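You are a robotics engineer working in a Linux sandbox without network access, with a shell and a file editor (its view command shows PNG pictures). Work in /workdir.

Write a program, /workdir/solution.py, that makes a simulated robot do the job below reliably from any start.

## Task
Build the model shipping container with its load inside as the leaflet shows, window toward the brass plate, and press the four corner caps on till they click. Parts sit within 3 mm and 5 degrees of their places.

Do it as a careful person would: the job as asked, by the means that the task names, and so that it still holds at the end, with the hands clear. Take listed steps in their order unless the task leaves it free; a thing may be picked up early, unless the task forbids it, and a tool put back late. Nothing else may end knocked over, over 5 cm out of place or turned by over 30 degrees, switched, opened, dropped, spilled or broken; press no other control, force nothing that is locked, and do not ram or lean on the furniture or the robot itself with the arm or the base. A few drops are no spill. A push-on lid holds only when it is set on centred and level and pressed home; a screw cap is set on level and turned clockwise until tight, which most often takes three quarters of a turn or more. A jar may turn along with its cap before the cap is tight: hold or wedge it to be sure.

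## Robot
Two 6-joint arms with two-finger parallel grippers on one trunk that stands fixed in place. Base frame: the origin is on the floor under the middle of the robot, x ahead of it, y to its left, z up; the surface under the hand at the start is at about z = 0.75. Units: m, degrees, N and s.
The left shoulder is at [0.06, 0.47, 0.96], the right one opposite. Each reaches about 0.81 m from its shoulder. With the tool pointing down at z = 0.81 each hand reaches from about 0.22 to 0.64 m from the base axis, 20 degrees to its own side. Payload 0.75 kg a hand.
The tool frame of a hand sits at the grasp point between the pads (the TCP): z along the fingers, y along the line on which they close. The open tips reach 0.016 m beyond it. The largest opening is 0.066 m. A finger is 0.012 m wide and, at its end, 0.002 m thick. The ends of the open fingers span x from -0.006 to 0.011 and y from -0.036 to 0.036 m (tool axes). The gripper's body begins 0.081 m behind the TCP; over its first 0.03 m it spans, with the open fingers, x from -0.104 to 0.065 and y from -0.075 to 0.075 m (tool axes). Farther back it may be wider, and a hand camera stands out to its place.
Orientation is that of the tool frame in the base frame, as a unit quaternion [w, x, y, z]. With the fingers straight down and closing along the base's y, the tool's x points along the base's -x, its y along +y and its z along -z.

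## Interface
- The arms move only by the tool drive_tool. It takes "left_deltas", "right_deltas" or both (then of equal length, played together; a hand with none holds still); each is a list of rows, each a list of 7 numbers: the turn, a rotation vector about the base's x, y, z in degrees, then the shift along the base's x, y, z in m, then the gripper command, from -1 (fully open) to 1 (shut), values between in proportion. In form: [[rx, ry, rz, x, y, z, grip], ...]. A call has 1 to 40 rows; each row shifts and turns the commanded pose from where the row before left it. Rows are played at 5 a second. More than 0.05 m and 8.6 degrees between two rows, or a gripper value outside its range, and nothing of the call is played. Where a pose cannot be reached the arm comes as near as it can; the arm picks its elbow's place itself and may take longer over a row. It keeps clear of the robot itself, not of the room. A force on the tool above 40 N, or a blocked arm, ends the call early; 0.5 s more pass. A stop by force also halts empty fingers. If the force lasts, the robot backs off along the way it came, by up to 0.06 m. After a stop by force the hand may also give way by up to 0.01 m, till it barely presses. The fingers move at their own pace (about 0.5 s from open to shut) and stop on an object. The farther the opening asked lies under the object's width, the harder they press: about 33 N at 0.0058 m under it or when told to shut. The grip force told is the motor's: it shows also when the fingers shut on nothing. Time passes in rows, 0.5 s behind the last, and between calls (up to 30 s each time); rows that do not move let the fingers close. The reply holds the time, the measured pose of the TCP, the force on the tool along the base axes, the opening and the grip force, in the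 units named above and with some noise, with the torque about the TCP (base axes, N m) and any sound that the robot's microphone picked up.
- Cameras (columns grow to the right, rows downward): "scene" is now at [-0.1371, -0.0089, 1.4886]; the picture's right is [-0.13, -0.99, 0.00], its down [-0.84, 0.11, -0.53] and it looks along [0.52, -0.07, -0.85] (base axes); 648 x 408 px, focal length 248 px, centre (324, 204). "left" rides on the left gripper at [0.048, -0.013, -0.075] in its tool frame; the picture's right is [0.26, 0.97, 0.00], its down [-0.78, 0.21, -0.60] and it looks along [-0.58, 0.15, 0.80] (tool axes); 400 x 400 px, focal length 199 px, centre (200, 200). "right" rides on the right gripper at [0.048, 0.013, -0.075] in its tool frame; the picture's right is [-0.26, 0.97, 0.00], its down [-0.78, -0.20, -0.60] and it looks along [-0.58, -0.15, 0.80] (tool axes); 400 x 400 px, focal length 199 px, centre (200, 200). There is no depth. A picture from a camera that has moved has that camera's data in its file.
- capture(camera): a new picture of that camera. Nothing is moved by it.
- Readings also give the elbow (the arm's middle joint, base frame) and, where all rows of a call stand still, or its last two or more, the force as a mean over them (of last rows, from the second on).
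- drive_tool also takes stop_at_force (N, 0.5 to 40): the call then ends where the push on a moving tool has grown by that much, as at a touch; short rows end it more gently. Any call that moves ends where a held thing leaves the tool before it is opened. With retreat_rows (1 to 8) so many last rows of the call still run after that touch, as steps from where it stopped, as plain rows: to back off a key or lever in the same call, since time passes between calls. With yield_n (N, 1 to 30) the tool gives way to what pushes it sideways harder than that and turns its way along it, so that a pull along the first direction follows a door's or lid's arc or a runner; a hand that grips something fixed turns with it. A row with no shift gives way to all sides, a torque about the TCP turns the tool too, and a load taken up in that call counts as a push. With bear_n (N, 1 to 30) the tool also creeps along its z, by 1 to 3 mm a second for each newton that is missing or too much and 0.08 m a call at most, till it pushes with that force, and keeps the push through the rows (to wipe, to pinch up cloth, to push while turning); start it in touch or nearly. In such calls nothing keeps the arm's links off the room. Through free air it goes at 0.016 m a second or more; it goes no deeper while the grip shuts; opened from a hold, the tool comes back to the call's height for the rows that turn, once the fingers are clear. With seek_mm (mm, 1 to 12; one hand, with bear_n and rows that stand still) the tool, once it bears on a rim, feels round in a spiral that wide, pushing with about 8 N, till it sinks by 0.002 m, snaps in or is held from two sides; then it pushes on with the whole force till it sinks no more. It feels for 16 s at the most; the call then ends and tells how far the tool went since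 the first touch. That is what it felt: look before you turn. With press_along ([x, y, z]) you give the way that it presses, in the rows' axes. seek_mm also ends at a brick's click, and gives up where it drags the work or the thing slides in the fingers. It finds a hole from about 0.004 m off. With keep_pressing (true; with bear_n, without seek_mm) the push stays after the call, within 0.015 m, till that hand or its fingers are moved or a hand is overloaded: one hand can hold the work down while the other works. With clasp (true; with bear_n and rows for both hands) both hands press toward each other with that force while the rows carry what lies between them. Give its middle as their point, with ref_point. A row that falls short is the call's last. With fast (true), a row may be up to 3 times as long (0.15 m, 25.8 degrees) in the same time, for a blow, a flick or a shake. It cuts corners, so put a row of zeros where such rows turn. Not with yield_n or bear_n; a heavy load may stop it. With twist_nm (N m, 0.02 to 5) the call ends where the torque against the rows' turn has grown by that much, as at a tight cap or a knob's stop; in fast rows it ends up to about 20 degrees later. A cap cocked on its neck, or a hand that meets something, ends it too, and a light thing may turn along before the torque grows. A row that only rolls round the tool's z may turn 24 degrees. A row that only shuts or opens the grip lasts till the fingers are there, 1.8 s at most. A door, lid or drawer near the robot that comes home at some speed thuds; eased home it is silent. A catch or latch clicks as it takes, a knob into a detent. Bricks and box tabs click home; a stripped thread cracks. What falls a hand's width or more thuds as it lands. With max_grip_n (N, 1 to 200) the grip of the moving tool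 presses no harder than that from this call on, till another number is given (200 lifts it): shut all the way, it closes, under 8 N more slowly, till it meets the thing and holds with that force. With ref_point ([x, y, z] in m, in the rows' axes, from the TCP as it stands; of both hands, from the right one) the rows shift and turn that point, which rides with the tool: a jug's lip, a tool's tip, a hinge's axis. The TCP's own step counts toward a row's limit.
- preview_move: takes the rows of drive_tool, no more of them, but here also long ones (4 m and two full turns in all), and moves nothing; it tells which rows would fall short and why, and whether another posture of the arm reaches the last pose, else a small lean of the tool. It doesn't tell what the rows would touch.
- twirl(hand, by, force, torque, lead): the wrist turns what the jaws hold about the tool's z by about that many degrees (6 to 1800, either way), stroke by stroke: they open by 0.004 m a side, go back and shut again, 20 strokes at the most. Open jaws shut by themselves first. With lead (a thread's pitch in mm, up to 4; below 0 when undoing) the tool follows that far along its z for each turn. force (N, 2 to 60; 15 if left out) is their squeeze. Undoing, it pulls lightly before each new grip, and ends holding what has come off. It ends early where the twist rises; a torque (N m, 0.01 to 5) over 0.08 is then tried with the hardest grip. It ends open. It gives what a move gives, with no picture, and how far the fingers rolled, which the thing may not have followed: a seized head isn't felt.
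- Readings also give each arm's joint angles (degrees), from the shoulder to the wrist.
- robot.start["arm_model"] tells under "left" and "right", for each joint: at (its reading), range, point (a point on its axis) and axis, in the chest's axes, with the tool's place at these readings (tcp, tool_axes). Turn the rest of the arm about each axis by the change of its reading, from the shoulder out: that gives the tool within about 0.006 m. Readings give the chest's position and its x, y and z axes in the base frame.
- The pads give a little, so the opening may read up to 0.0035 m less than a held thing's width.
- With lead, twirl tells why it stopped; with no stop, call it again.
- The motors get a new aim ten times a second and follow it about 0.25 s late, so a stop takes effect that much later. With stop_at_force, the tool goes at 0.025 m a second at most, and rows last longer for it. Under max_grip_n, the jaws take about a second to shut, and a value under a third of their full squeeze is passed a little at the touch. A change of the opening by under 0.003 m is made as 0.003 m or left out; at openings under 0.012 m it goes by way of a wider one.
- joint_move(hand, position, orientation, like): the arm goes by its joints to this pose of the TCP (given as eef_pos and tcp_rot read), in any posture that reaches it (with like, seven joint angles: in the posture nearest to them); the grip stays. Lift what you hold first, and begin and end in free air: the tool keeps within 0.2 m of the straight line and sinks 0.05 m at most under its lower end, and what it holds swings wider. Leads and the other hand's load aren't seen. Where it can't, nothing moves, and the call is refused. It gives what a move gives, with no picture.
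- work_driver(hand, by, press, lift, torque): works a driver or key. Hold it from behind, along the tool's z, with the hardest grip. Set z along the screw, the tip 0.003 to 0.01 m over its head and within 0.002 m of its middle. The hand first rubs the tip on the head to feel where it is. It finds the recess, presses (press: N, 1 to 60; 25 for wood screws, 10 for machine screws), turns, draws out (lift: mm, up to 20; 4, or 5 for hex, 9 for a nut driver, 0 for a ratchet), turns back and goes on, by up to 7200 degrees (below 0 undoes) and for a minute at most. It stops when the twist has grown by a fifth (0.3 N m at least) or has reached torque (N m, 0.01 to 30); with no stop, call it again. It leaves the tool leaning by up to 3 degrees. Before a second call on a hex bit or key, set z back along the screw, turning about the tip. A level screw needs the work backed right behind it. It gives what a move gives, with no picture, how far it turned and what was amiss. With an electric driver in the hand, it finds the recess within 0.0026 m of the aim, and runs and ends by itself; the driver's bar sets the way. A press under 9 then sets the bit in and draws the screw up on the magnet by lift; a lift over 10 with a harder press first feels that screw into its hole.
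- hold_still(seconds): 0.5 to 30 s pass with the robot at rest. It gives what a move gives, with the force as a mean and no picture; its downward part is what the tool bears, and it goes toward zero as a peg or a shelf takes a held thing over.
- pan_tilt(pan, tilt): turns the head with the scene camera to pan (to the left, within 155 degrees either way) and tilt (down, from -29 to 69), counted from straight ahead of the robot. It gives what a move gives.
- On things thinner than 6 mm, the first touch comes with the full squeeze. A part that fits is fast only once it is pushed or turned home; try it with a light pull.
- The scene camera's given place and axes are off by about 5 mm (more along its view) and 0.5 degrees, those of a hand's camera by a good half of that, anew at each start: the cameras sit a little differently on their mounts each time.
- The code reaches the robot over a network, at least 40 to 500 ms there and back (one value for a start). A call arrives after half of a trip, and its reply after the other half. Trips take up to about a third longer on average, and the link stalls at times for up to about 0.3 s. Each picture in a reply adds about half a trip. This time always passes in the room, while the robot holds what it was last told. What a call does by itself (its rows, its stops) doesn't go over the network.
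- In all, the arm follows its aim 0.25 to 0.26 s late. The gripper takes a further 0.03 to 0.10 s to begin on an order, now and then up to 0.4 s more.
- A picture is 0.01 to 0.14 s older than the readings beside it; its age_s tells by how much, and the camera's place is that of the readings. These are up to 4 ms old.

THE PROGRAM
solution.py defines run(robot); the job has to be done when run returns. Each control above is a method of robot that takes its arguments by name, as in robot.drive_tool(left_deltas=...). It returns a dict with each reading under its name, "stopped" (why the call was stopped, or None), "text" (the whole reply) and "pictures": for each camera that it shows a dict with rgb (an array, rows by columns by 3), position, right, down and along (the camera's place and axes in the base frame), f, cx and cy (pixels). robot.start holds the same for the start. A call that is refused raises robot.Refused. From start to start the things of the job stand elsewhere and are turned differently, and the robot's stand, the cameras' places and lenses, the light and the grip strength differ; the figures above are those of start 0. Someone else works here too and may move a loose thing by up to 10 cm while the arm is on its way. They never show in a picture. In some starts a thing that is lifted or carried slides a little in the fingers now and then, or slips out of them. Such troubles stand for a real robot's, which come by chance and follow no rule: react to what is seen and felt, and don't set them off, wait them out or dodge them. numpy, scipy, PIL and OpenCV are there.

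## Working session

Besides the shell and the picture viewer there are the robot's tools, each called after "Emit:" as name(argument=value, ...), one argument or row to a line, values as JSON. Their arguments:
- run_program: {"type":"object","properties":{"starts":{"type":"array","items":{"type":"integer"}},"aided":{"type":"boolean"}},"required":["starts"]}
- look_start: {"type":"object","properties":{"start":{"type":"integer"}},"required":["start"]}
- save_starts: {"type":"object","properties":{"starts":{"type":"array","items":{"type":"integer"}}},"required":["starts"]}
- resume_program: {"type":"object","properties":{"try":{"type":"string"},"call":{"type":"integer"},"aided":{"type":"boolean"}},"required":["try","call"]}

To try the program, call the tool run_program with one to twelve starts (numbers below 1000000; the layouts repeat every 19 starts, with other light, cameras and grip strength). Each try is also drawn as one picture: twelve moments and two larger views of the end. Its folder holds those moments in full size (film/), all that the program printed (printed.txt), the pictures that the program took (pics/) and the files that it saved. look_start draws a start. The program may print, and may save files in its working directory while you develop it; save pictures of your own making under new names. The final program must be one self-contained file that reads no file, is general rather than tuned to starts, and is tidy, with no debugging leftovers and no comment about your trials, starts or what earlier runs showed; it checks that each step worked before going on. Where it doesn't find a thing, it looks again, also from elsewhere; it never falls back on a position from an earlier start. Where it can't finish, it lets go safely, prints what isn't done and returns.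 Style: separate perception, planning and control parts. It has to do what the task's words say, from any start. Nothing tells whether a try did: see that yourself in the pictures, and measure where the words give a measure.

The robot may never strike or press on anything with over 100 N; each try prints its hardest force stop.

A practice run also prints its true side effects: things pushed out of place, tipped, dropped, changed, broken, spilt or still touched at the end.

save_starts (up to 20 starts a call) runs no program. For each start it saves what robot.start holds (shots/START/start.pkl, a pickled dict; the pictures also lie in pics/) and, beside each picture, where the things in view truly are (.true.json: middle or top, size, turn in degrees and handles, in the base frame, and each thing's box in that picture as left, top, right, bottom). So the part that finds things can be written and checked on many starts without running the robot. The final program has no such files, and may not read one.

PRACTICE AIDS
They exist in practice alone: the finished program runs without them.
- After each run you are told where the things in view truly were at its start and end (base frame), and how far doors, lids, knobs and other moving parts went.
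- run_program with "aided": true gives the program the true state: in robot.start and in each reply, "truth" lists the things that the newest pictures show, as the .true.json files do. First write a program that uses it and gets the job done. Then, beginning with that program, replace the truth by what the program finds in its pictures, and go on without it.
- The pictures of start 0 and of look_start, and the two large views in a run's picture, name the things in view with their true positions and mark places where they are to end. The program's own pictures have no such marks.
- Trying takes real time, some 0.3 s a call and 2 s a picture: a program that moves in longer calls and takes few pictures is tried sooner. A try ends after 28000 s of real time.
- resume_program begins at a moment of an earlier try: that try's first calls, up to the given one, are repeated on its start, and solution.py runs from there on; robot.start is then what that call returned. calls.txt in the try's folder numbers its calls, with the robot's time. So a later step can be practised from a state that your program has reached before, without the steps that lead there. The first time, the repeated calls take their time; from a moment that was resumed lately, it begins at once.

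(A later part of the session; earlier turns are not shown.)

```bash
cd /workdir && cat src/75_grasp.py src/60_sight.py
```

```text
# ======================================================================================
# Planning: grips, and how a part gets to its place
# ======================================================================================

class Grip:
    """A way to hold a part: closing along the y of a frame on it, leaning about that axis, more or less deep."""

    def __init__(self, frame, width, lean, shallow):
        matrix = rot(Y * lean) @ DOWN
        self.frame, self.width, self.tool = frame, width, frame @ pose(-matrix @ (PADS + Z * shallow), matrix)
        self.cost = 0.5 * (min(abs(lean), 50 * DEG) / (25 * DEG)) ** 2 + shallow / (4 * MM)


def grips_for(kind, upward=1.0):
    """The grips worth trying on a part whose axis points so much upward: across it, and if it lies, also endwise."""
    heights, leans = [kind.grip_height], np.arange(-42, 43, 7) if upward > 0.7 else np.arange(-174, 181, 6)
    if upward < -0.7:
        heights = [kind.height - kind.grip_height]
    if upward <= 0.7 and abs(heights[0] - kind.height / 2) > 4 * MM:
        heights.append(kind.height / 2)
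    frames = [(pose(Z * height), kind.width) for height in heights]
    if abs(upward) <= 0.7 and kind.height < 52 * MM:
        frames += [(pose(kind.shape.middle, rot(X * sign * np.pi / 2)), kind.height) for sign in (-1, 1)]
    return [Grip(frame, width, lean * DEG, shallow * MM)
            for frame, width in frames for lean in leans for shallow in (0, 2.5)]


class Prod(Grip):
    """A way to hold the end of one finger squarely before the +y face of a post, the tool tipped away from it."""

    GAP, OPENING = 4 * MM, 14 * MM

    def __init__(self, lean, side):
        super().__init__(pose((0, POST.width / 2 + self.GAP, POST.grip_height)), 0, lean, 0)
        self.end = pose((3 * MM, -side * (self.OPENING / 2 + 2.5 * MM), 16 * MM))
        matrix = rot(Y * lean) @ rot(X * -22 * DEG) @ DOWN * (side, side, 1)
        self.tool = self.frame @ pose(matrix=matrix) @ inverse(self.end)


class Station:
    """A pose where a part is taken up or put down, and the turns of the part that are all the same there.

    depth: how far the part slides in. play: how far it may be off, along its x and y, and still go in.
    """

    def __init__(self, local, turns, depth=0.0, play=(2 * MM, 0.7 * MM)):
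        self.local, self.turns, self.depth, self.play = local, turns, depth, np.array(play)
        self.lift = max(depth, 8 * MM) + 16 * MM

    @property
    def place(self):
        return self.local

    @property
    def home(self):
        return self.local

    @property
    def mouth(self):
        return shifted(self.place, Z * self.depth)


class Touch:
    """How a hand meets a part at a station: by which grip, with the part turned how, opened how wide."""

    def __init__(self, hand, grip, turn_about, opening, station):
        self.hand, self.grip, self.turn, self.opening, self.station = hand, grip, turn_about, opening, station

    def tool(self, place):
        return place @ self.turn @ self.grip.tool


def way_up(tools):
    """The direction nearest to straight up in which open fingers pass along a part."""
    up = Z - tools[..., :3, 1] * tools[..., 2:3, 1]
    return up / norm(up, -1)[..., None].clip(1e-6)


class Planner:
    """Finds grips that suit both ends of a move, by way of free spots if there is none."""

    CLEAR = 40 * MM
    RELAY = 4.0

    def __init__(self, space):
        self.space, self.belief, self.least_gap = space, space.belief, 1 * MM

    def rate(self, hand, grips, station, skip, roughly=False):
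        """The cost of each of these equally wide grips at the station, with the best turn and opening for it."""
        tools = station.place @ station.turns[:, None] @ np.array([grip.tool for grip in grips])
        costs = np.where((tools[..., 2, 2] < -0.55) & (np.abs(tools[..., 2, 1]) < 0.6), 0.0, np.inf)
        open_ = np.isfinite(costs)
        tools, lifted = tools[open_], tools[open_]
        lifted[:, 2, 3] += station.lift
        joints = hand.joints_for(tools)
        cost = strain(joints) + strain(hand.joints_for(lifted)) + 0.1 * joints[:, 5] ** 2
        cost += 0.3 * (1 + tools[:, 2, 2]) + 3 * tools[:, 2, 1] ** 2
        cost += 4 * np.maximum(tools[:, 1, 2] * hand.parent.chain.side, 0) ** 2 * isinstance(station, Seat)
        openings = np.minimum(np.maximum(grips[0].width + np.array([14, 6]) * MM, (22 * MM, 14 * MM)), WIDEST)
        wide, left = np.zeros(len(tools), int), np.flatnonzero(np.isfinite(cost))
        steps = np.array([0] if roughly else [0, 0.2, 0.5, 1]) * max(station.lift, self.CLEAR)
        passing = np.repeat(tools[left, None], len(steps), 1)
        passing[..., :3, 3] += way_up(tools[left])[:, None] * steps[:, None]
        extras = []
        for opening in openings[int(roughly or isinstance(station, Seat)):]:
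            gaps = self.space.gaps(passing.reshape(-1, 4, 4), hand_balls(hand, opening), skip)
            gaps = gaps.reshape(-1, len(steps)).min(1)
            extras.append(np.where(gaps > self.least_gap, np.maximum(1 - gaps / (5 * MM), 0) * 1.5, np.inf))
        extras = np.array(extras) + np.array([0, 0.7])[:len(extras), None]
        cost[left] += extras.min(0)
        wide[left] = extras.argmin(0) + 2 - len(extras)
        costs[open_], widths = cost, np.zeros(costs.shape)
        widths[open_] = openings[wide]
        return costs.min(0), [Touch(hand, grips[index], station.turns[best], widths[best, index], station)
                              for index, best in enumerate(costs.argmin(0))]

    def table(self, thing, grips, station, roughly=False):
        """The costs and touches of all grips of both hands at a station."""
        rated = [self.rate(hand, list(alike), station, [thing], roughly) for hand in self.belief.hands.values()
                 for _, alike in itertools.groupby(grips, lambda grip: grip.width)]
        return np.concatenate([costs for costs, _ in rated]), [touch for _, touches in rated for touch in touches]

    def spots(self, thing, handy):
        """Free level spots to put a part down, well apart from each other; if handy, a few near its own arm."""
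        area = Finder.AREA[::7].copy()
        area[:, 2] = ground(self.belief, area, thing)
        reach = min(thing.shape.radius, 45 * MM) + 14 * MM
        ring = np.array([rot(Z * angle)[:, 0] * reach for angle in np.arange(8) * np.pi / 4])
        level = np.all([ground(self.belief, area + step, thing) == area[:, 2] for step in ring], 0)
        area = area[level & (self.belief.table_room(area) > reach + 25 * MM) & (area[:, 0] < 0.58)]
        room = np.full(len(area), 0.1)
        for body in self.belief.things + self.belief.fixtures:
            if body is not thing and getattr(body, "kind", None) is not BOARD:
                room = np.minimum(room, body.solid.distance(apply(inverse(body.pose), area + Z * 8 * MM)))
        chosen, far = [], np.abs(norm((area - Chain(side_of(thing)).shoulder)[:, :2], 1) - 0.38)
        for index in np.argsort(handy * 0.4 * far - room):
            if room[index] > reach and all(norm(area[index] - other) > 0.06 for other in chosen):
                chosen.append(area[index])
        return chosen[:4 if handy else 24]

    def stopovers(self, thing, upward=1.0):
        """Stations on free spots, each with an extra cost. A part that is let go askew rights itself."""
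        kind, tipping = thing.kind, np.arctan2(thing.kind.width, thing.kind.height)
        stances, turns, yaws = [(0, 3 * (kind in WALLS))], kind.turns, np.arange(0, 360 / (kind.folds or 360), 22.5)
        if upward <= 0.7:
            shares = np.array([-0.5, -0.25, 0, 0.25, 0.5])
            stances = [(share * tipping, abs(share)) for share in shares] + [(np.pi, 0)] * int(upward < -0.7)
            stances += [(sign * np.pi / 2 + share * (np.pi / 2 - tipping), abs(share))
                        for sign in (-1, 1) for share in (shares if upward < -0.7 else [0])]
            turns, yaws = kind.turns[np.abs(kind.turns[:, 1, 1]) > 0.999], np.arange(0, 180, 30)
        return [(Station(flat_pose(*spot, yaw * DEG) @ kind.resting(rot(Y * angle)), turns), 3 * extra)
                for spot in self.spots(thing, upward <= 0.7) for yaw in yaws for angle, extra in stances]

    def plan(self, thing, start, goal, variety):
        """The touches at both ends of the next move of a part toward the goal; tighter ones if need be.

        The variety is how much chance adds to the costs, so that a move that failed is not merely repeated.
        """
        try:
            for self.least_gap in 1 * MM, -1 * MM:
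                touches = self.next_move(thing, start, goal, variety)
                if touches:
                    return touches
        finally:
            self.least_gap = 1 * MM
        raise Trouble(f"no grip brings the {thing.kind.name} to its place")

    def next_move(self, thing, start, goal, variety):
        grips = grips_for(thing.kind, start.place[2, 2])
        own = np.tile([grip.cost for grip in grips], 2) + RANDOM.uniform(0, variety, 2 * len(grips))
        (first, takes), (last, leaves) = self.table(thing, grips, start), self.table(thing, grips, goal)
        best = np.argmin(first + own + last)
        direct = (first + own + last)[best]
        worth_a_detour = direct > 1.5 * self.RELAY + variety and np.isfinite(first).any()
        stations, checked = self.stopovers(thing, start.place[2, 2]) if worth_a_detour else [], {}
        costs = np.array([self.table(thing, grips, station, True)[0] + extra for station, extra in stations])
        while stations:
            onward = (costs + own + last).min(1) + self.RELAY
            for _ in range(2):
                onward = np.minimum(onward, (costs + own + (costs + onward[:, None]).min(0)).min(1) + self.RELAY)
            totals = first + own + costs + onward[:, None]
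            index, choice = np.unravel_index(totals.argmin(), totals.shape)
            if totals.min() >= direct:
                break
            if index in checked:
                note("plan by a stopover", totals.min(), direct, checked[index][choice].station.place[:3, 2:].T)
                return takes[choice], checked[index][choice]
            exact, checked[index] = self.table(thing, grips, stations[index][0])
            costs[index] = exact + stations[index][1]
        note("plan direct", direct)
        return (takes[best], leaves[best]) if np.isfinite(direct) else None

    def best_turn(self, thing, station):
        """The turn in which the hand that holds a part best brings it to the station, or None if it cannot."""
        hand = thing.parent
        places = np.array([shifted(station.place, Z * station.lift * share) for share in (0, 0.5, 1)])
        tools = places @ station.turns[:, None] @ inverse(thing.local)
        gaps = self.space.gaps(tools.reshape(-1, 4, 4), hand_balls(hand, hand.opening + 4 * MM), [thing])
        gaps = gaps.reshape(-1, 3).min(1)
        costs = strain(hand.joints_for(tools), 4 * DEG).max(1) + np.maximum(1 - gaps / (2 * MM), 0)
        costs += np.where(gaps > -2 * MM, 2.0 * (np.arange(len(gaps)) > 0), np.inf)
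        return station.turns[costs.argmin()] if np.isfinite(costs.min()) else None

    def prod(self, seat):
        """The best touch for pushing on one of the outer faces of the post in a seat."""
        grips = [Prod(lean * DEG, side) for lean in range(-42, 43, 7) for side in (-1, 1)]
        outward = np.array([step for step in POST.turns if step[2, 2] > 0 and step[:3, 1] @ seat.local[:3, 3] > 0])
        costs, touches = self.table(seat.part, grips, Station(seat.home, outward))
        if np.isinf(costs).all():
            raise Trouble("no hand gets at the post")
        return touches[np.argmin(costs + [touch.grip.cost for touch in touches])]

    def anywhere(self, thing):
        """Stations to get rid of a held part: upright if that can be, and else the way it hangs in the fingers."""
        yield from [] if thing.kind in WALLS else [station for station, _ in self.stopovers(thing)]
        hanging = thing.kind.resting(DOWN @ thing.local[:3, :3])
        for spot, yaw in itertools.product(self.spots(thing, True), (0, 45, -45)):
            yield Station(flat_pose(*spot, yaw * DEG) @ hanging, thing.kind.turns[:1])


# How far a held thing may creep or slide, as twists about the middle of the pads.
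CREEP = np.array([0.3 * DEG, 1 * DEG, 0.3 * DEG, 0.6 * MM, 0.2 * MM, 0.6 * MM])
SLIDE = np.array([0.5 * DEG, 10 * DEG, 0.5 * DEG, 4 * MM, 0.2 * MM, 4 * MM])


def share_fitting(traces):
    """The share of the traces' points that lie on edges of their pictures, and how many points there are."""
    fits, sizes = np.array([(0, 3)] + [(trace.fit, len(trace.points)) for trace in traces if trace]).T
    return fits @ sizes / sizes.sum(), sizes.sum()


class Sight:
    """Brings pictures into the belief."""

    GOOD, CLEAR = 0.45, 0.62

    def __init__(self, belief):
        self.belief, self.whites, self.bar = belief, {}, self.GOOD

    @contextlib.contextmanager
    def being_strict(self):
        self.bar = self.CLEAR
        yield
        self.bar = self.GOOD

    def picture(self, data, hand=None):
        if hand:
            camera = hand.camera
        else:
            camera = self.belief.enter(Frame(None, camera_pose(data)), spread(0.6, 0.6, 5, 8))
        picture = Picture(data, camera, hand)
        tints = self.whites.setdefault(hand, [])
        if len(tints) < 5 and picture.table_tint() is not None:
            tints.append(picture.table_tint())
        picture.white = np.median(tints, 0) if tints else np.array([-0.05, -0.15, -0.5])
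        return picture

    def place(self, picture):
        """Brings the pose of an earlier picture up to date with what is known of the arm."""
        hand = picture.hand
        picture.mask_fingers()
        picture.pose = hand.parent.pose_at(picture.joints) @ hand.camera.local if hand else picture.camera.pose

    def refine(self, thing, pictures):
        """Fits one thing to these pictures. Gives the share of its visible edges that they show."""
        return share_fitting([self.observe(picture, [thing]).get(thing) for picture in pictures])[0]

    def traces(self, picture, things):
        picture.pose = picture.camera.pose
        near = [thing for thing in things if picture.covers(thing.middle[None], thing.shape.radius)[0]]
        bodies = self.belief.bodies(picture.hand)
        traces = [Trace(picture, thing, bodies) for thing in near]
        traces = [trace for trace in traces if len(trace.points) >= 6]
        if traces:
            mark_crowded(traces)
        return traces

    def blur_of(self, trace):
        """By how many pixels the trace may be off."""
        doubt = self.belief.doubt(trace.thing, trace.picture.camera)
        return np.sqrt(np.percentile(((trace.rows @ doubt) * trace.rows).sum(1), 85))

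    def absorb(self, picture, things, hints=()):
        """Updates the belief by those of the things that fit the picture. Gives the traces of all."""
        belief, traces = self.belief, []
        saved = belief.save()

        def measure(step):
            picture.pose = picture.camera.pose
            if step == 0:
                traces[:] = self.traces(picture, things)
            return [trace.measure((3.0, 2.5, 2.0, 1.5, 1.5)[step]) for trace in traces]

        belief.update(picture.camera, measure, 5, hints)
        picture.pose = picture.camera.pose
        poor = [trace for trace in traces if trace.fit < self.bar]
        if poor or not traces:
            belief.restore(saved)
            rest = [trace.thing for trace in traces if trace not in poor]
            return poor + (self.absorb(picture, rest, hints) if rest else [])
        return traces

    def seek(self, trace):
        """Searches as far around a thing as it is in doubt, and absorbs it. A wide search is made several times."""
        thing, picture, blur, outcomes = trace.thing, trace.picture, self.blur_of(trace), []
        root = 1.2 * root_of(self.belief.doubt(thing, picture.camera))
        while len(outcomes) < (1 if blur < 6 else 4) and all(fit < 0.9 for fit, _, _ in outcomes):
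            with self.belief.trial():
                picture.pose = picture.camera.pose
                place = anneal([picture], thing.kind, thing.pose, root, blur / 1.5, 150 if blur < 6 else 500)[0]
                traces = self.absorb(picture, [thing], [(thing, twist_between(thing.pose, place))])
                outcomes.append((share_fitting(traces)[0], traces, self.belief.save()))
        _, traces, state = max(outcomes, key=lambda outcome: outcome[0])
        self.belief.restore(state)
        return traces

    def reconsider(self, thing, pictures, axes, shift, margin):
        """Fits a thing to the pictures where it is thought to be, or shifted along the axes if that is better.

        The shift is a pair of twists: how far it may have gone, and how well a search tells where to.
        """
        belief, outcomes = self.belief, []
        root = adjoint(inverse(thing.pose) @ axes) * shift[0]
        root = root_of(belief.doubt(thing, thing.parent) + root @ root.T)
        for gone in False, True:
            with belief.trial():
                if gone:
                    belief.put(thing, thing.parent, anneal(pictures, thing.kind, thing.pose, root, 6, 400)[0], 0 * shift[1])
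                    belief.loosen(thing, shift[1], axes)
                fit = self.refine(thing, pictures)
                worth = fit + merit(pictures, thing.kind, thing.pose[None], 1.6, 200)[0]
                outcomes.append((worth - gone * margin, fit, belief.save()))
        note("reconsider", thing.kind.name, len(pictures), *[np.array(outcome[:2]) for outcome in outcomes])
        _, fit, state = max(outcomes, key=lambda outcome: outcome[0])
        belief.restore(state)
        return fit

    def take_some(self, picture, traces):
        """Absorbs the largest of the things, and those that go with it. Gives which these were, and their traces."""
        sure = [trace.thing for trace in traces if self.blur_of(trace) < 1.5]
        largest = max(traces, key=lambda trace: len(trace.points) * trace.thing.shape.radius)
        if largest.thing in sure:
            return sure, self.absorb(picture, sure)
        base = largest.thing.parent if isinstance(largest.thing.parent, Thing) else largest.thing
        group = [trace for trace in traces if base is trace.thing or (base is trace.thing.parent and trace.thing.sure)]
        things = [trace.thing for trace in group]
        if len(group) < 2 or any(thing in sure for thing in things):
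            return [largest.thing], self.seek(largest)
        twist = align(group, base, root_of(self.belief.doubt(base, picture.camera)))
        return things, self.absorb(picture, things, [(base, twist)])

    def observe(self, picture, things=None):
        """Absorbs a picture. Gives the trace of each thing that should show in it."""
        hand, done = picture.hand, {}
        picture.mask_fingers()
        if hand:
            now = hand.parent.joints, hand.opening
            self.belief.read(hand, picture.joints, picture.opening)
        traces = self.traces(picture, self.belief.things if things is None else things)
        while traces:
            taken, results = self.take_some(picture, traces)
            done.update({trace.thing: trace for trace in results})
            traces = self.traces(picture, [trace.thing for trace in traces if trace.thing not in taken])
        if hand:
            self.belief.read(hand, *now)
        return done


def camera_pose(data):
    axes = np.array([data["right"], data["down"], data["along"]], float).T
    return pose(data["position"], Rotation.from_matrix(axes).as_matrix())
```

```bash
cd /workdir && cat src/40_belief.py && cat dev_tail.py sh.py pv.py tr.py ts.py && python3 fin.py 020
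```

```text
# ======================================================================================
# Perception: one Kalman filter over the arms' errors, the cameras' mounts and all things
# ======================================================================================

def spread(tilt, yaw, across, up):
    """Standard deviations for the six entries of a twist, from degrees and millimetres."""
    return np.array([tilt * DEG, tilt * DEG, yaw * DEG, across * MM, across * MM, up * MM])


class Frame:
    """A pose relative to a parent frame (None is the base), with its six entries in the filter."""

    def __init__(self, parent, local):
        self.parent, self.local, self.slot = parent, local, None

    @property
    def pose(self):
        return self.local if self.parent is None else self.parent.pose @ self.local

    def jacobian(self, size):
        """How the filter's entries move this frame, as a twist in the base frame."""
        result = np.zeros((6, size)) if self.parent is None else self.parent.jacobian(size)
        result[:, self.slot] += adjoint(self.pose)
        return result

    def state(self):
        return self.local

    def correct(self, start, change):
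        self.local = nudge(start, change)


class Thing(Frame):
    """A thing that is measured. worth: how well the pictures bore it out when it was found.

    sure: whether its place is known well. missed: how many pictures in a row have failed to show it there.
    width: how far apart the fingers are that hold it.
    """

    def __init__(self, kind, local):
        super().__init__(None, local)
        self.kind, self.shape, self.solid = kind, kind.shape, kind.solid
        self.worth, self.sure, self.missed, self.width = 0.0, False, 0, kind.width

    @property
    def middle(self):
        return apply(self.pose, self.shape.middle)


class Fixture:
    """Something in the way that is not measured."""

    def __init__(self, shape, place):
        self.shape, self.solid, self.pose = shape, shape, place


class Linkage:
    """Where an arm's links put the tool, given the readings and the errors of its joints and base."""

    def __init__(self, chain):
        self.chain, self.joints, self.errors, self.slot = chain, np.zeros(6), np.zeros(9), None

    @property
    def pose(self):
        return self.pose_at(self.joints)

    def pose_at(self, joints):
        return shifted(self.chain.tool(joints + self.errors[:6]), self.errors[6:])

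    def joints_for(self, tools):
        tools = np.array(tools)
        tools[..., :3, 3] -= self.errors[6:]
        return self.chain.solve(tools) - self.errors[:6]

    def jacobian(self, size):
        _, points, axes = self.chain.forward(self.joints + self.errors[:6])
        result = np.zeros((6, size))
        result[:, self.slot] = np.c_[np.c_[axes, np.cross(points + self.errors[6:], axes)].T, np.eye(6)[:, 3:]]
        return result

    def state(self):
        return self.errors

    def correct(self, start, change):
        self.errors = start + change


class Hand(Frame):
    """The true tool frame: the linkage's, but for a small error that changes with the posture."""

    WOBBLE = spread(0.1, 0.1, 0.3, 0.3)

    def __init__(self, name):
        super().__init__(Linkage(Chain(SIDES[name])), np.eye(4))
        self.name, self.opening = name, WIDEST
        self.camera = Frame(self, CAMERA_MOUNT[name])

    def pose_at(self, joints):
        return self.parent.pose_at(joints) @ self.local

    def joints_for(self, tools):
        return self.parent.joints_for(tools @ inverse(self.local))

    def limbs(self):
        elbow, wrist = self.parent.chain.forward(self.parent.joints + self.parent.errors[:6])[1][2:4]
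        return [Fixture(gripper_shape(round(self.opening / MM)), self.pose),
                Fixture(FOREARM_SHAPE, pose(wrist, turn_onto(Z, elbow - wrist)))]


class Belief:
    """What is known of the robot and the things, and how well."""

    def __init__(self):
        self.cov, self.members, self.things, self.fixtures = np.zeros((0, 0)), [], [], []
        self.table_sides = np.array([[-1.0, 0, 0.25]])
        self.hands = {name: Hand(name) for name in SIDES}
        for hand in self.hands.values():
            self.enter(hand.parent, np.r_[np.array([1.3, 0.6, 0.6, 2.6, 1.8, 2.6]) * DEG, [1.2 * MM] * 3])
            self.enter(hand, hand.WOBBLE)
            self.enter(hand.camera, spread(0.35, 0.35, 2.5, 3))

    def enter(self, member, sigmas):
        size = len(self.cov)
        member.slot = slice(size, size + len(sigmas))
        self.cov = np.pad(self.cov, (0, len(sigmas)))
        self.members.append(member)
        self.reset(member, sigmas)
        return member

    def add(self, kind, place, sigmas):
        self.things.append(self.enter(Thing(kind, place), sigmas))
        return self.things[-1]

    def remove(self, thing):
        self.things.remove(thing)
        self.members.remove(thing)
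        self.cov = np.delete(np.delete(self.cov, thing.slot, 0), thing.slot, 1)
        for member in self.members:
            if member.slot.start > thing.slot.start:
                member.slot = slice(member.slot.start - 6, member.slot.stop - 6)

    def save(self):
        return self.cov.copy(), list(self.things), [(member, member.state()) for member in self.members]

    def restore(self, saved):
        """Takes back the measurements made and the things added since the state was saved."""
        self.cov, self.things, self.members = saved[0].copy(), list(saved[1]), [member for member, _ in saved[2]]
        for member, state in saved[2]:
            member.correct(state, np.zeros(member.slot.stop - member.slot.start))

    @contextlib.contextmanager
    def trial(self):
        saved = self.save()
        yield
        self.restore(saved)

    def all(self, kind):
        return [thing for thing in self.things if thing.kind is kind]

    def other(self, hand):
        return next(other for other in self.hands.values() if other is not hand)

    def held(self, hand):
        return next((thing for thing in self.things if thing.parent is hand), None)

    def bodies(self, hand=None):
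        """All things and fixtures, and the arm that this hand may meet."""
        return self.things + self.fixtures + (self.other(hand).limbs() if hand else [])

    def table_room(self, points):
        """How far inside the table's edge each point lies."""
        return -(points[:, :2] @ self.table_sides[:, :2].T + self.table_sides[:, 2]).max(1)

    def reset(self, member, sigmas):
        self.cov[member.slot] = self.cov[:, member.slot] = 0
        self.loosen(member, sigmas)

    def loosen(self, member, sigmas, axes=None):
        """Adds doubt along the member's own axes, or along those of a pose in the base frame."""
        root = np.diag(sigmas) if axes is None else adjoint(inverse(member.pose) @ axes) * sigmas
        self.cov[member.slot, member.slot] += root @ root.T

    def put(self, thing, parent, place, sigmas):
        """Takes the thing to be at that place in the base frame, riding on the parent."""
        thing.parent, thing.local = parent, place if parent is None else inverse(parent.pose) @ place
        self.reset(thing, sigmas)

    def reframe(self, thing, step):
        """Turns the frame of a thing by one of the turns that leave it looking the same."""
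        change = np.eye(len(self.cov))
        change[thing.slot, thing.slot] = adjoint(inverse(step))
        thing.local, self.cov = thing.local @ step, change @ self.cov @ change.T

    def read(self, hand, joints, opening):
        """Takes new readings of an arm; the farther it went, the less is known of its wobble."""
        kept = np.exp(-norm((joints - hand.parent.joints) * [5, 5, 4, 2, 2, 1.5]))
        hand.parent.joints, hand.opening = joints, opening
        hand.local = blend(np.eye(4), hand.local, kept)
        self.cov[hand.slot] *= kept
        self.cov[:, hand.slot] *= kept
        self.loosen(hand, hand.WOBBLE * np.sqrt(1 - kept ** 2))

    def relation(self, frame, other):
        """How the filter's entries move the frame against another, as a twist along its own axes."""
        size = len(self.cov)
        return adjoint(inverse(frame.pose)) @ (frame.jacobian(size) - (other.jacobian(size) if other else 0))

    def doubt(self, frame, other):
        rows = self.relation(frame, other)
        return rows @ self.cov @ rows.T

    def update(self, camera, measure, rounds, hints=()):
        """An iterated update. measure(round) gives (thing, information, pull) against the camera.

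        Hints are (thing, twist) pairs: where a search found things, for the first round to start from.
        """
        starts, change = [member.state() for member in self.members], np.zeros(len(self.cov))
        shrink = 0
        for step in range(-1 if hints else 0, rounds):
            firm = np.diag(spread(0.3, 0.3, 0.3, 0.3) ** -2)
            found = [(thing, firm, firm @ twist) for thing, twist in hints] if step < 0 else measure(step)
            if not found:
                break
            rows = np.vstack([self.relation(thing, camera) for thing, _, _ in found])
            information = block_diag(*[item[1] for item in found])
            pull = np.concatenate([item[2] for item in found]) + information @ rows @ change
            reach = self.cov @ rows.T
            gain = reach @ np.linalg.inv(np.eye(len(rows)) + information @ rows @ reach)
            change, shrink = gain @ pull, gain @ information @ reach.T
            for member, start in zip(self.members, starts):
                member.correct(start, change[member.slot])
        self.cov = self.cov - shrink
        self.cov = (self.cov + self.cov.T) / 2

    def pin(self, thing, place, sigmas, against=None):
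        """Takes it as measured that the thing is at that place, with these errors along the base's axes."""
        axes = block_diag(place[:3, :3], place[:3, :3])
        information = axes.T @ np.diag(sigmas ** -2.0) @ axes
        self.update(against, lambda step: [(thing, information, information @ twist_between(thing.pose, place))], 2)


# ---------------------------------------------------------------- development recorder (not in the final program)
import os, pickle, time, sys, traceback, types
cv2.setNumThreads(1)
RESUME = None
STOP_AFTER = None
DEV = types.SimpleNamespace(calls=0, pics=0, clock=0.0, log=None, stream=None, snaps=0, job=None, draw=True)
_G = globals()


def _fmt(v):
    if isinstance(v, np.ndarray):
        return np.array2string(v, precision=3 if np.abs(v).max(initial=0) < 0.8 else 2, suppress_small=True, max_line_width=300).replace('\n', '')
    if isinstance(v, (float, np.floating)):
        return '%.3f' % v
    return str(v)


def note(*items):
    if DEV.log:
        DEV.log.write('c%d p%d t%.0f  ' % (DEV.calls, DEV.pics, DEV.clock) + ' '.join(map(_fmt, items)) + '\n'); DEV.log.flush()


_print = print
def print(*a):
    note('PRINT', *a); _print('c%d' % DEV.calls, *a)


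def _named():
    out = {}
    for n, v in _G.items():
        if isinstance(v, (Kind, Shape, Fixture)) or (isinstance(v, type) and v.__module__ == Kind.__module__):
            out[n] = v
        if isinstance(v, Kind):
            for a in ('shape', 'solid', 'rack'):
                if hasattr(v, a): out[n + '.' + a] = getattr(v, a)
    return out


def dump(obj, path):
    ids = {id(v): n for n, v in _named().items()}
    class P(pickle.Pickler):
        def persistent_id(self, o):
            if isinstance(o, Recorder): return 'ROBOT'
            return ids.get(id(o))
    with open(path, 'wb') as f: P(f).dump(obj)


def undump(path, robot=None):
    names = dict(_named(), ROBOT=robot)
    class U(pickle.Unpickler):
        def persistent_load(self, n): return names[n]
    return U(open(path, 'rb')).load()


class Recorder:
    def __init__(self, robot):
        self.robot, self.Refused, self.start = robot, robot.Refused, robot.start
    def __getattr__(self, control):
        def call(**kw):
            DEV.calls += 1
            try: r = getattr(self.robot, control)(**kw)
            except self.Refused as e:
                note('REFUSED', control, str(e)[:300]); raise
            DEV.clock = r.get('clock', DEV.clock)
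            slim = {k: v for k, v in r.items() if k not in ('pictures', 'truth')}
            slim['pictures'] = {n: dict(p, rgb=cv2.imencode('.png', np.asarray(p['rgb'], np.uint8))[1]) for n, p in (r.get('pictures') or {}).items()}
            DEV.pics += len(slim['pictures'])
            if DEV.stream: pickle.dump((DEV.calls, control, kw, slim, r.get('truth')), DEV.stream); DEV.stream.flush()
            odd = [l for l in r['text'].splitlines() if not l.startswith(('left_', 'right_', 'clock', 'chest', 'head')) and control != 'capture']
            odd = [l for l in odd if 'joints allow' not in l and 'stops so far' not in l]
            odd = [l for l in odd if l not in DEV.__dict__.setdefault('seen', {}) or any(w in l.lower() for w in ('click', 'thud', 'sound', 'stop', 'heard'))]
            for l in odd: DEV.seen[l] = 1
            if odd or r.get('stopped'): note('REPLY', control, r.get('stopped'), ' | '.join(odd)[:400])
            return r
        return call


def overlay(pic, traces, k=2):
    im = cv2.resize((255 * (pic.rgb / 255.) ** .7).astype(np.uint8), None, fx=k, fy=k, interpolation=cv2.INTER_CUBIC)
    for t in traces:
        t.locate()
        ok = np.abs(t.offsets) < .8 if hasattr(t, 'offsets') else np.ones(len(t.points), bool)
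        for (x, y), o in zip((t.pixels + .5) * k - .5, ok):
            cv2.circle(im, (int(x * 16 + .5), int(y * 16 + .5)), 14, (255, 0, 255) if o and t.fit > .45 else (255, 0, 0) if t.fit > .45 else (255, 255, 0), -1, cv2.LINE_AA, 4)
    return im


_observe, _picture = Sight.observe, Sight.picture
def picture(self, data, hand=None):
    p = _picture(self, data, hand); p.number = DEV.pics; p.drawn = {}
    return p
def observe(self, pic, things=None):
    done = _observe(self, pic, things)
    if getattr(pic, 'number', -9) >= DEV.pics - 1:
        note('  saw', pic.hand.name[0] if pic.hand else 's', ' '.join('%s%s:%.2f/%d' % (t.kind.name[:5], '*' if isinstance(t.parent, Hand) else '', tr.fit, len(tr.points)) for t, tr in done.items() if len(done) < 3 or tr.fit < .6 or t.kind is PLINTH or t.parent), len(done))
        pic.drawn.update(done)
        if DEV.draw:
            os.makedirs('ov', exist_ok=True)
            cv2.imwrite('ov/%03d.jpg' % pic.number, overlay(pic, [tr for t, tr in pic.drawn.items() if t in self.belief.things])[..., ::-1], [1, 88])
    return done
Sight.observe, Sight.picture = observe, picture


def snapshot(job):
    os.makedirs('snap', exist_ok=True)
    dump((job, DEV.calls, DEV.pics, RANDOM.bit_generator.state), 'snap/%04d.pkl' % DEV.calls)
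    __import__('ctypes').CDLL('libc.so.6').malloc_trim(0)
    note('SNAP', DEV.calls, 'cpu', time.process_time())


_fill, _prepare = Job.fill, Job.prepare
def fill(self, seat):
    snapshot(self); note('=== FILL', seat.kind.name, seat.local[:3, 3], 'plinth', state_of(seat.plinth)[0])
    if STOP_AFTER is not None and sum(bool(s.part) for st in self.steps for s in st) >= STOP_AFTER: raise Trouble('dev stop')
    _fill(self, seat)
def prepare(self):
    _prepare(self)
    for h in self.belief.hands.values():
        note('calib', h.name, h.parent.errors[:6] / DEG, h.parent.errors[6:] / MM, 'mount', twist_between(CAMERA_MOUNT[h.name], h.camera.local) / spread(1, 1, 1, 1), 'sd', np.sqrt(np.diag(self.belief.cov)[h.camera.slot]) / spread(1, 1, 1, 1))
Job.fill, Job.prepare = fill, prepare


def run(robot):
    DEV.log, DEV.stream = open('log.txt', 'w'), open('stream.pkl', 'wb')
    robot = Recorder(robot)
    pickle.dump((0, 'start', {}, {k: v for k, v in robot.start.items()}, None), DEV.stream)
    try:
        if RESUME:
            job, DEV.calls, DEV.pics, RANDOM.bit_generator.state = undump(RESUME, robot)
            if not hasattr(job.scout, 'usual'): job.scout.usual = {h: 0.85 for h in job.arms}
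        else:
            job = Job(robot)
        DEV.job = job
        try:
            if not RESUME: job.prepare()
            job.build()
        except Trouble as trouble:
            print(f"Giving up: {trouble}.")
        job.finish()
    except Exception:
        print(traceback.format_exc()[-1500:])
    _print('calls', DEV.calls, 'pics', DEV.pics, 'clock', DEV.clock, 'cpu %.0f' % time.process_time())
"""sh.py run from to : log lines (no saw) ; sh.py run ov n n n : montage"""
import sys,re
run=sys.argv[1]
if sys.argv[2] in('ov','raw'):
    import cv2,numpy as np,glob
    ns=[int(n) for n in sys.argv[3:]]
    ims=[cv2.resize(cv2.imread(f'runs/{run}/ov/{n:03d}.jpg'),(600,600),interpolation=cv2.INTER_AREA) for n in ns]
    for im,n in zip(ims,ns): cv2.putText(im,str(n),(5,590),0,.8,(255,255,255),2)
    w=3 if len(ims)>4 else 2 if len(ims)==4 else len(ims); ims+=[ims[0]*0]*(-len(ims)%w)
    cv2.imwrite('tmp/a.png',np.vstack([np.hstack(ims[i:i+w]) for i in range(0,len(ims),w)]))
else:
    a,b=int(sys.argv[2]),int(sys.argv[3]); full=len(sys.argv)>4
    for l in open(f'runs/{run}/log.txt'):
        m=re.match(r'c(\d+) ',l)
        if m and a<=int(m[1])<=b and (full or not re.search(r' saw |moved\?|SNAP',l)): print(re.sub(r' +',' ',l.rstrip())[:170])
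"""pv.py run call call ... : raw pictures taken at these calls (with overlay if prefixed o) -> tmp/a.png"""
from rp import *
import os
S=stream(sys.argv[1]); num={}; n=0
for s in S[1:]:
    for p in s[3].get('pictures',{}).values(): n+=1; num[s[0]]=(n,p)
ims=[]
for a in sys.argv[2:]:
    c=int(a.lstrip('o')); c=max(k for k in num if k<=c); n,p=num[c]; f=f'runs/{sys.argv[1]}/ov/{n:03d}.jpg'
    im=cv2.imread(f) if a[0]=='o' and os.path.exists(f) else (255*(pic(p)['rgb'][...,::-1]/255.)**.7).astype(np.uint8)
    k=600/max(im.shape); im=cv2.resize(im,None,fx=k,fy=k,interpolation=cv2.INTER_AREA if k<1 else cv2.INTER_CUBIC); im=np.pad(im,((0,600-im.shape[0]),(0,600-im.shape[1]),(0,0)))
    cv2.putText(im,'c%d'%c,(5,590),0,.8,(255,255,255),2); ims.append(im)
w=3 if len(ims)>4 else 2 if len(ims)==4 else len(ims); ims+=[ims[0]*0]*(-len(ims)%w)
cv2.imwrite('tmp/a.png',np.vstack([np.hstack(ims[i:i+w]) for i in range(0,len(ims),w)]))
"""tr.py run from to [name] : readings and truth"""
from rp import *
S=stream(sys.argv[1]); a,b=int(sys.argv[2]),int(sys.argv[3]); hand=sys.argv[4]; name=sys.argv[5] if len(sys.argv)>5 else None; last=None
for c,ctl,kw,r,t in S:
    if a<=c<=b:
        if 'left_eef_pos' in r: print(c,'t%.1f'%r['clock'],ctl[:5],len(kw.get(hand+'_deltas',[])),(np.array(r[hand+'_eef_pos'])*1000).round(1),r[hand+'_contact_force'],r[hand+'_gripper_width'],r[hand+'_finger_force'],(r['stopped'] or '')[:60])
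        elif name and t:
            o=[(x['centre'],x['yaw'],x['tilt']) for x in t if name in x['name']]; print(c,'   ',[x for x in o if x not in (last or [])]); last=(last or [])+o
"""ts.py run name from to: changes of the true pose against the plinth"""
from rp import *
S=stream(sys.argv[1]); name=sys.argv[2]; a,b=int(sys.argv[3]),int(sys.argv[4]); last={}; P=None
for c,ctl,kw,r,t in S:
    for x in t or []:
        if 'plinth' in x['name']: P=x
    for x in t or []:
        if name in x['name'] and a<=c<=b:
            an=np.radians(P['yaw']); d=np.array(x['centre'])-P['centre']; co,s=np.cos(an),np.sin(an); q=np.array([co*d[0]+s*d[1],-s*d[0]+co*d[1],d[2]])*1e3
            if abs(q[0])>140 or abs(q[1])>70 or q[2]>70: continue
            k=tuple(np.round(q[:2]/40).astype(int)); v=np.r_[q,(x['yaw']-P['yaw']+45)%90-45,x['tilt']]
            if k not in last or np.abs(v-last[k]).max()>1.6: last[k]=v; print('c%d'%c,v.round(1))
020_start31 15 pallet 0.6/0.0/0.0/0.0 bin 0.6/1.0/0.0/0.0 marble 0.0/0.0/0.0/0.0 drum 0.6/0.0/0.0/0.0 post 1.3/0.0/1.0/0.0 short 0.9/0.0/0.0/0.0 long 0.4/0.0/0.0/0.0 window 0.4/0.0/0.0/0.0 door 1.1/0.0/0.0/0.0
020_start33 12 pallet 1.1/0.0/0.0/0.0 bin 0.1/1.0/1.0/0.0 marble 0.0/0.0/0.0/0.0 drum 1.1/0.0/0.0/0.0 post 1.1/0.0/8.0/0.0 short 1.4/0.0/0.0/0.0
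020_start34 15 pallet 1.1/0.0/0.0/0.0 bin 0.1/1.0/0.0/0.0 marble 1.0/0.0/0.0/0.0 drum 1.0/0.0/0.0/0.0 post 1.5/0.0/0.0/0.0 short 0.5/0.0/0.0/0.0 long 0.8/0.0/0.0/0.0 window 0.6/0.0/0.0/0.0 door 1.6/0.0/0.0/0.0
020_start35 15 pallet 1.0/0.0/1.0/0.0 bin 0.5/1.0/0.0/0.0 marble 1.0/0.0/0.0/0.0 drum 0.5/0.0/0.0/0.0 post 1.3/0.0/1.0/0.0 short 1.5/0.0/1.0/0.0 long 0.5/0.0/0.0/0.0 window 0.5/0.0/0.0/0.0 door 0.5/0.0/0.0/0.0
020_start36 15 pallet 1.1/0.0/1.0/0.0 bin 0.4/1.0/0.0/0.0 marble 1.0/0.0/1.0/0.0 drum 1.0/0.0/0.0/0.0 post 1.5/0.0/1.0/0.0 short 0.9/0.0/0.0/0.0 long 0.3/0.0/1.0/0.0 window 0.3/0.0/0.0/0.0 door 1.2/0.0/0.0/0.0
020_start37 15 pallet 0.6/0.0/0.0/0.0 bin 0.8/1.0/1.0/0.0 marble 1.0/0.0/0.0/0.0 drum 0.8/0.0/0.0/0.0 post 1.3/0.0/0.0/0.0 short 0.6/0.0/0.0/0.0 long 0.7/0.0/0.0/0.0 window 0.4/0.0/0.0/0.0 door 1.1/0.0/0.0/0.0
020_start38 15 pallet 1.3/0.0/1.0/0.0 bin 0.1/1.0/0.0/0.0 marble 1.0/0.0/0.0/0.0 drum 1.3/0.0/0.0/0.0 post 1.6/0.0/0.0/0.0 short 0.0/0.0/0.0/0.0 long 1.0/0.0/0.0/0.0 window 0.8/0.0/0.0/0.0 door 1.0/0.0/0.0/0.0
020_start40 14 pallet 4.3/4.0/7.0/7.0 bin 3.7/4.0/7.0/7.0 marble 1.0/0.0/0.0/0.0 drum 1.4/0.0/0.0/0.0 post 1.6/0.0/9.0/0.0 short 0.7/0.0/2.0/0.0 long 1.3/0.0/1.0/0.0 window 1.2/0.0/0.0/1.0
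020_start44 15 pallet 0.7/0.0/0.0/0.0 bin 1.2/1.0/0.0/0.0 marble 0.0/0.0/0.0/0.0 drum 0.3/0.0/0.0/0.0 post 1.0/0.0/0.0/0.0 short 0.4/0.0/0.0/0.0 long 0.2/0.0/0.0/0.0 window 0.2/0.0/0.0/0.0 door 1.0/0.0/0.0/0.0
020_start47 14 pallet 1.1/0.0/1.0/0.0 bin 1.0/1.0/0.0/0.0 marble 0.0/0.0/0.0/0.0 drum 1.1/0.0/0.0/0.0 post 1.3/0.0/8.0/0.0 short 1.1/0.0/2.0/0.0 long 0.3/0.0/1.0/0.0 door 0.2/0.0/1.0/0.0
020_start48 15 pallet 1.4/0.0/0.0/0.0 bin 0.0/1.0/0.0/0.0 marble 1.0/0.0/0.0/0.0 drum 1.0/0.0/0.0/0.0 post 1.4/0.0/0.0/0.0 short 1.0/0.0/0.0/0.0 long 0.0/0.0/0.0/0.0 window 0.0/0.0/0.0/0.0 door 0.0/0.0/0.0/0.0
020_start51 14 pallet 1.4/0.0/0.0/0.0 bin 0.4/1.0/1.0/0.0 marble 1.4/0.0/0.0/0.0 drum 0.4/0.0/0.0/0.0 post 1.5/0.0/8.0/0.0 short 1.3/0.0/2.0/0.0 long 0.6/0.0/0.0/0.0 door 1.6/0.0/0.0/0.0
```

```bash
cd /workdir && python3 sh.py 020_start35 755 900 | head -60; cat runs/020_start35/printed.txt | tail -20
```

```text
c759 p184 t1661 settled 5 [-0.18 0.336 0.123 -0.213 0.133 -0.692]
c761 p186 t1661 reconsider cap 2 [1.5 0.92] [1.1 0.59]
c762 p186 t1663 settled 1 [-0.525 0.425 0.166 -0.322 -0.212 0.212]
c764 p188 t1663 reconsider cap 2 [1.47 0.9 ] [1.37 0.9 ]
c765 p188 t1666 dip cap [-0.7 0.54 0.07 -0.8 -0.69 -1.52]
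c766 p188 t1668 dip cap [-0.76 0.45 -0.06 -0.78 -0.99 -3.52]
c767 p188 t1670 press 0 [ 0.39 -0.33 -0.18 -0.27 0.11 3.19] False
c768 p188 t1672 press 6 [ 0.03 -0.02 -0.28 -0.11 0.44 3.49] False
c769 p188 t1675 REPLY drive_tool None heard: snap
c769 p188 t1675 press 11 [-0.18 0.15 -0.07 -0.44 -0.09 1.61] True
c771 p188 t1679 === FILL cap [0.113 0.043 0.112] plinth [ 0.394 -0.052 -0.231]
c771 p188 t1679 plan direct inf
c771 p188 t1679 plan direct inf
c771 p188 t1679 PRINT Trouble: no grip brings the cap to its place.
c774 p189 t1700 plan direct inf
c774 p189 t1700 plan direct inf
c774 p189 t1700 PRINT Trouble: no grip brings the cap to its place.
c776 p190 t1714 plan direct inf
c776 p190 t1714 plan direct inf
c776 p190 t1714 PRINT Trouble: no grip brings the cap to its place.
c778 p191 t1728 plan direct inf
c778 p191 t1728 plan direct inf
c778 p191 t1728 PRINT Trouble: no grip brings the cap to its place.
c780 p192 t1743 plan direct inf
c780 p192 t1743 plan direct inf
c780 p192 t1743 PRINT Trouble: no grip brings the cap to its place.
c782 p193 t1758 === FILL cap [0.113 0.043 0.112] plinth [ 0.394 -0.052 -0.232]
c782 p193 t1758 plan direct inf
c782 p193 t1758 plan direct inf
c782 p193 t1758 PRINT Trouble: no grip brings the cap to its place.
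c784 p194 t1773 plan direct inf
c784 p194 t1773 plan direct inf
c784 p194 t1773 PRINT Trouble: no grip brings the cap to its place.
c786 p195 t1788 plan direct inf
c786 p195 t1788 plan direct inf
c786 p195 t1788 PRINT Trouble: no grip brings the cap to its place.
c787 p196 t1788 plan direct inf
c787 p196 t1788 plan direct inf
c787 p196 t1788 PRINT Trouble: no grip brings the cap to its place.
c789 p197 t1815 plan direct inf
c789 p197 t1815 plan direct inf
c789 p197 t1815 PRINT Trouble: no grip brings the cap to its place.
c791 p198 t1830 === FILL cap [0.113 0.043 0.112] plinth [ 0.394 -0.052 -0.233]
c791 p198 t1830 plan direct inf
c791 p198 t1830 plan direct inf
c791 p198 t1830 PRINT Trouble: no grip brings the cap to its place.
c793 p199 t1844 plan direct inf
c793 p199 t1844 plan direct inf
c793 p199 t1844 PRINT Trouble: no grip brings the cap to its place.
c795 p200 t1859 plan direct inf
c795 p200 t1859 plan direct inf
c795 p200 t1859 PRINT Trouble: no grip brings the cap to its place.
c797 p201 t1873 plan direct inf
c797 p201 t1873 plan direct inf
c797 p201 t1873 PRINT Trouble: no grip brings the cap to its place.
c799 p202 t1887 plan direct inf
c799 p202 t1887 plan direct inf
c799 p202 t1887 PRINT Trouble: no grip brings the cap to its place.
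c802 p203 t1907 PRINT Not done: cap.
c771 Trouble: no grip brings the cap to its place.
c774 Trouble: no grip brings the cap to its place.
c776 Trouble: no grip brings the cap to its place.
c778 Trouble: no grip brings the cap to its place.
c780 Trouble: no grip brings the cap to its place.
c782 Trouble: no grip brings the cap to its place.
c784 Trouble: no grip brings the cap to its place.
c786 Trouble: no grip brings the cap to its place.
c787 Trouble: no grip brings the cap to its place.
c789 Trouble: no grip brings the cap to its place.
c791 Trouble: no grip brings the cap to its place.
c793 Trouble: no grip brings the cap to its place.
c795 Trouble: no grip brings the cap to its place.
c797 Trouble: no grip brings the cap to its place.
c799 Trouble: no grip brings the cap to its place.
c802 Not done: cap.
calls 802 pics 203 clock 1907.0 cpu 284
```

```bash
cd /workdir && python3 sh.py 020_start40 570 700 | head -120; cat runs/020_start40/printed.txt | tail -20
```

```text
c574 p143 t1286 reconsider door 2 [1.61 0.86] [1.48 0.84]
c574 p143 t1286 lined up door 2 [ 0.2 0.47 -0.38 -1.32 0.51 -3.23]
c580 p143 t1301 settled 5 [-0.41 -1.01 -0.1 2.32 -1.34 8.21]
c582 p145 t1301 reconsider door 2 [1.48 0.76] [1.29 0.72]
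c588 p145 t1315 settled 5 [-0.59 -0.92 -0.25 2.17 -2.44 8.47]
c590 p147 t1315 reconsider door 2 [1.48 0.78] [1.25 0.7 ]
c596 p147 t1329 settled 5 [-0.56 -0.92 -0.43 2.17 -3.17 8.1 ]
c597 p147 t1331 dip door [-0.24 -1.57 -1.19 2.74 -5.14 10.51]
c598 p147 t1333 dip door [ 0.77 -0.95 -1.44 1.12 -5.79 -2.54]
c600 p147 t1341 lower door 0 [-1.66 -2.63 -1.23 4.13 -9.84 81.23]
c601 p147 t1344 lower door 4 [ -2.17 -3.02 -1.3 5.14 -11.71 80.94]
c602 p147 t1347 lower door 8 [ -1.86 -2.65 -1.23 1.13 -11.82 79.2 ]
c603 p147 t1350 lower door 12 [ 0.8 2.13 -0.87 -21.55 -9.74 20.41]
c604 p147 t1353 lower door 12 [-0.07 0.52 -1.11 -9.47 -9.46 0.52]
c605 p148 t1353 track 0.921 [ 0.68 704. ] [ 0.72 703. ]
c609 p148 t1363 settled 3 [-0.28 0.2 -1.43 -9.98 -9.41 -0.88]
c615 p150 t1381 track 0.815 [ 0.65 497. ] [ 0.61 496. ]
c617 p151 t1385 track 0.799 [ 0.66 768. ] [ 0.64 781. ]
c617 p151 t1385 reconsider door 2 [0.416 0.304] [0.646 0.507]
c617 p151 t1385 seat door [ -5.29 1.47 -1.52 -0. -11.94 1.86] 2.949
c617 p151 t1385 PRINT Trouble: the door does not sit right.
c625 p155 t1403 found door 0.546 0.660 [ 0.507 -0.097 0.797] 33.346
c639 p161 t1444 found door 0.793 0.785 [ 0.354 -0.085 0.796] 1.118
c646 p164 t1467 found door 0.487 0.897 [ 0.45 -0.05 0.81] 6.712
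c652 p167 t1484 found door 0.768 0.773 [ 0.444 -0.113 0.8 ] 41.912
c658 p170 t1500 found door 0.501 0.731 [ 0.46 -0.07 0.81] 2.456
c676 p178 t1545 found door 0.815 0.833 [0.459 0.214 0.795] 6.671
c682 p181 t1559 found door 0.754 0.577 [0.471 0.213 0.79 ] 23.056
c682 p181 t1559 plan direct 2.776
c682 p181 t1559 move door left [0.471 0.213 0.79 ] 23.056 True
c685 p182 t1568 plan direct 2.782
c685 p182 t1568 move door left [0.471 0.212 0.79 ] 22.082 True
c687 p183 t1570 plan direct 2.227
c687 p183 t1570 move door left [0.475 0.21 0.789] 23.107 True
c689 p184 t1573 plan direct 2.796
c689 p184 t1573 move door left [0.476 0.206 0.788] 27.139 True
c691 p185 t1575 plan direct 2.600
c691 p185 t1575 move door left [0.474 0.202 0.789] 30.242 True
c699 p189 t1597 found door 0.654 0.000 [ 0.52 -0.01 0.81] 7.709
c617 Trouble: the door does not sit right.
c907 Trying again, as the model has been moved.
c928 Trouble: the plinth is not to be made out.
c932 Trying again, as the model has been moved.
c947 Trying again, as the model has been moved.
c960 Trying again, as the model has been moved.
c978 Trying again, as the door sits badly in the fingers.
c1090 Trouble: no grip brings the door to its place.
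c1110 Trouble: no grip brings the door to its place.
c1130 Trouble: no grip brings the door to its place.
c1150 Trouble: no grip brings the door to its place.
c1170 Trouble: no grip brings the door to its place.
c1190 Trouble: no grip brings the door to its place.
c1210 Trouble: no grip brings the door to its place.
c1230 Trouble: no grip brings the door to its place.
c1250 Trouble: no grip brings the door to its place.
c1270 Not done: door, roof, cap, cap, cap, cap.
calls 1270 pics 429 clock 3186.4 cpu 252
```

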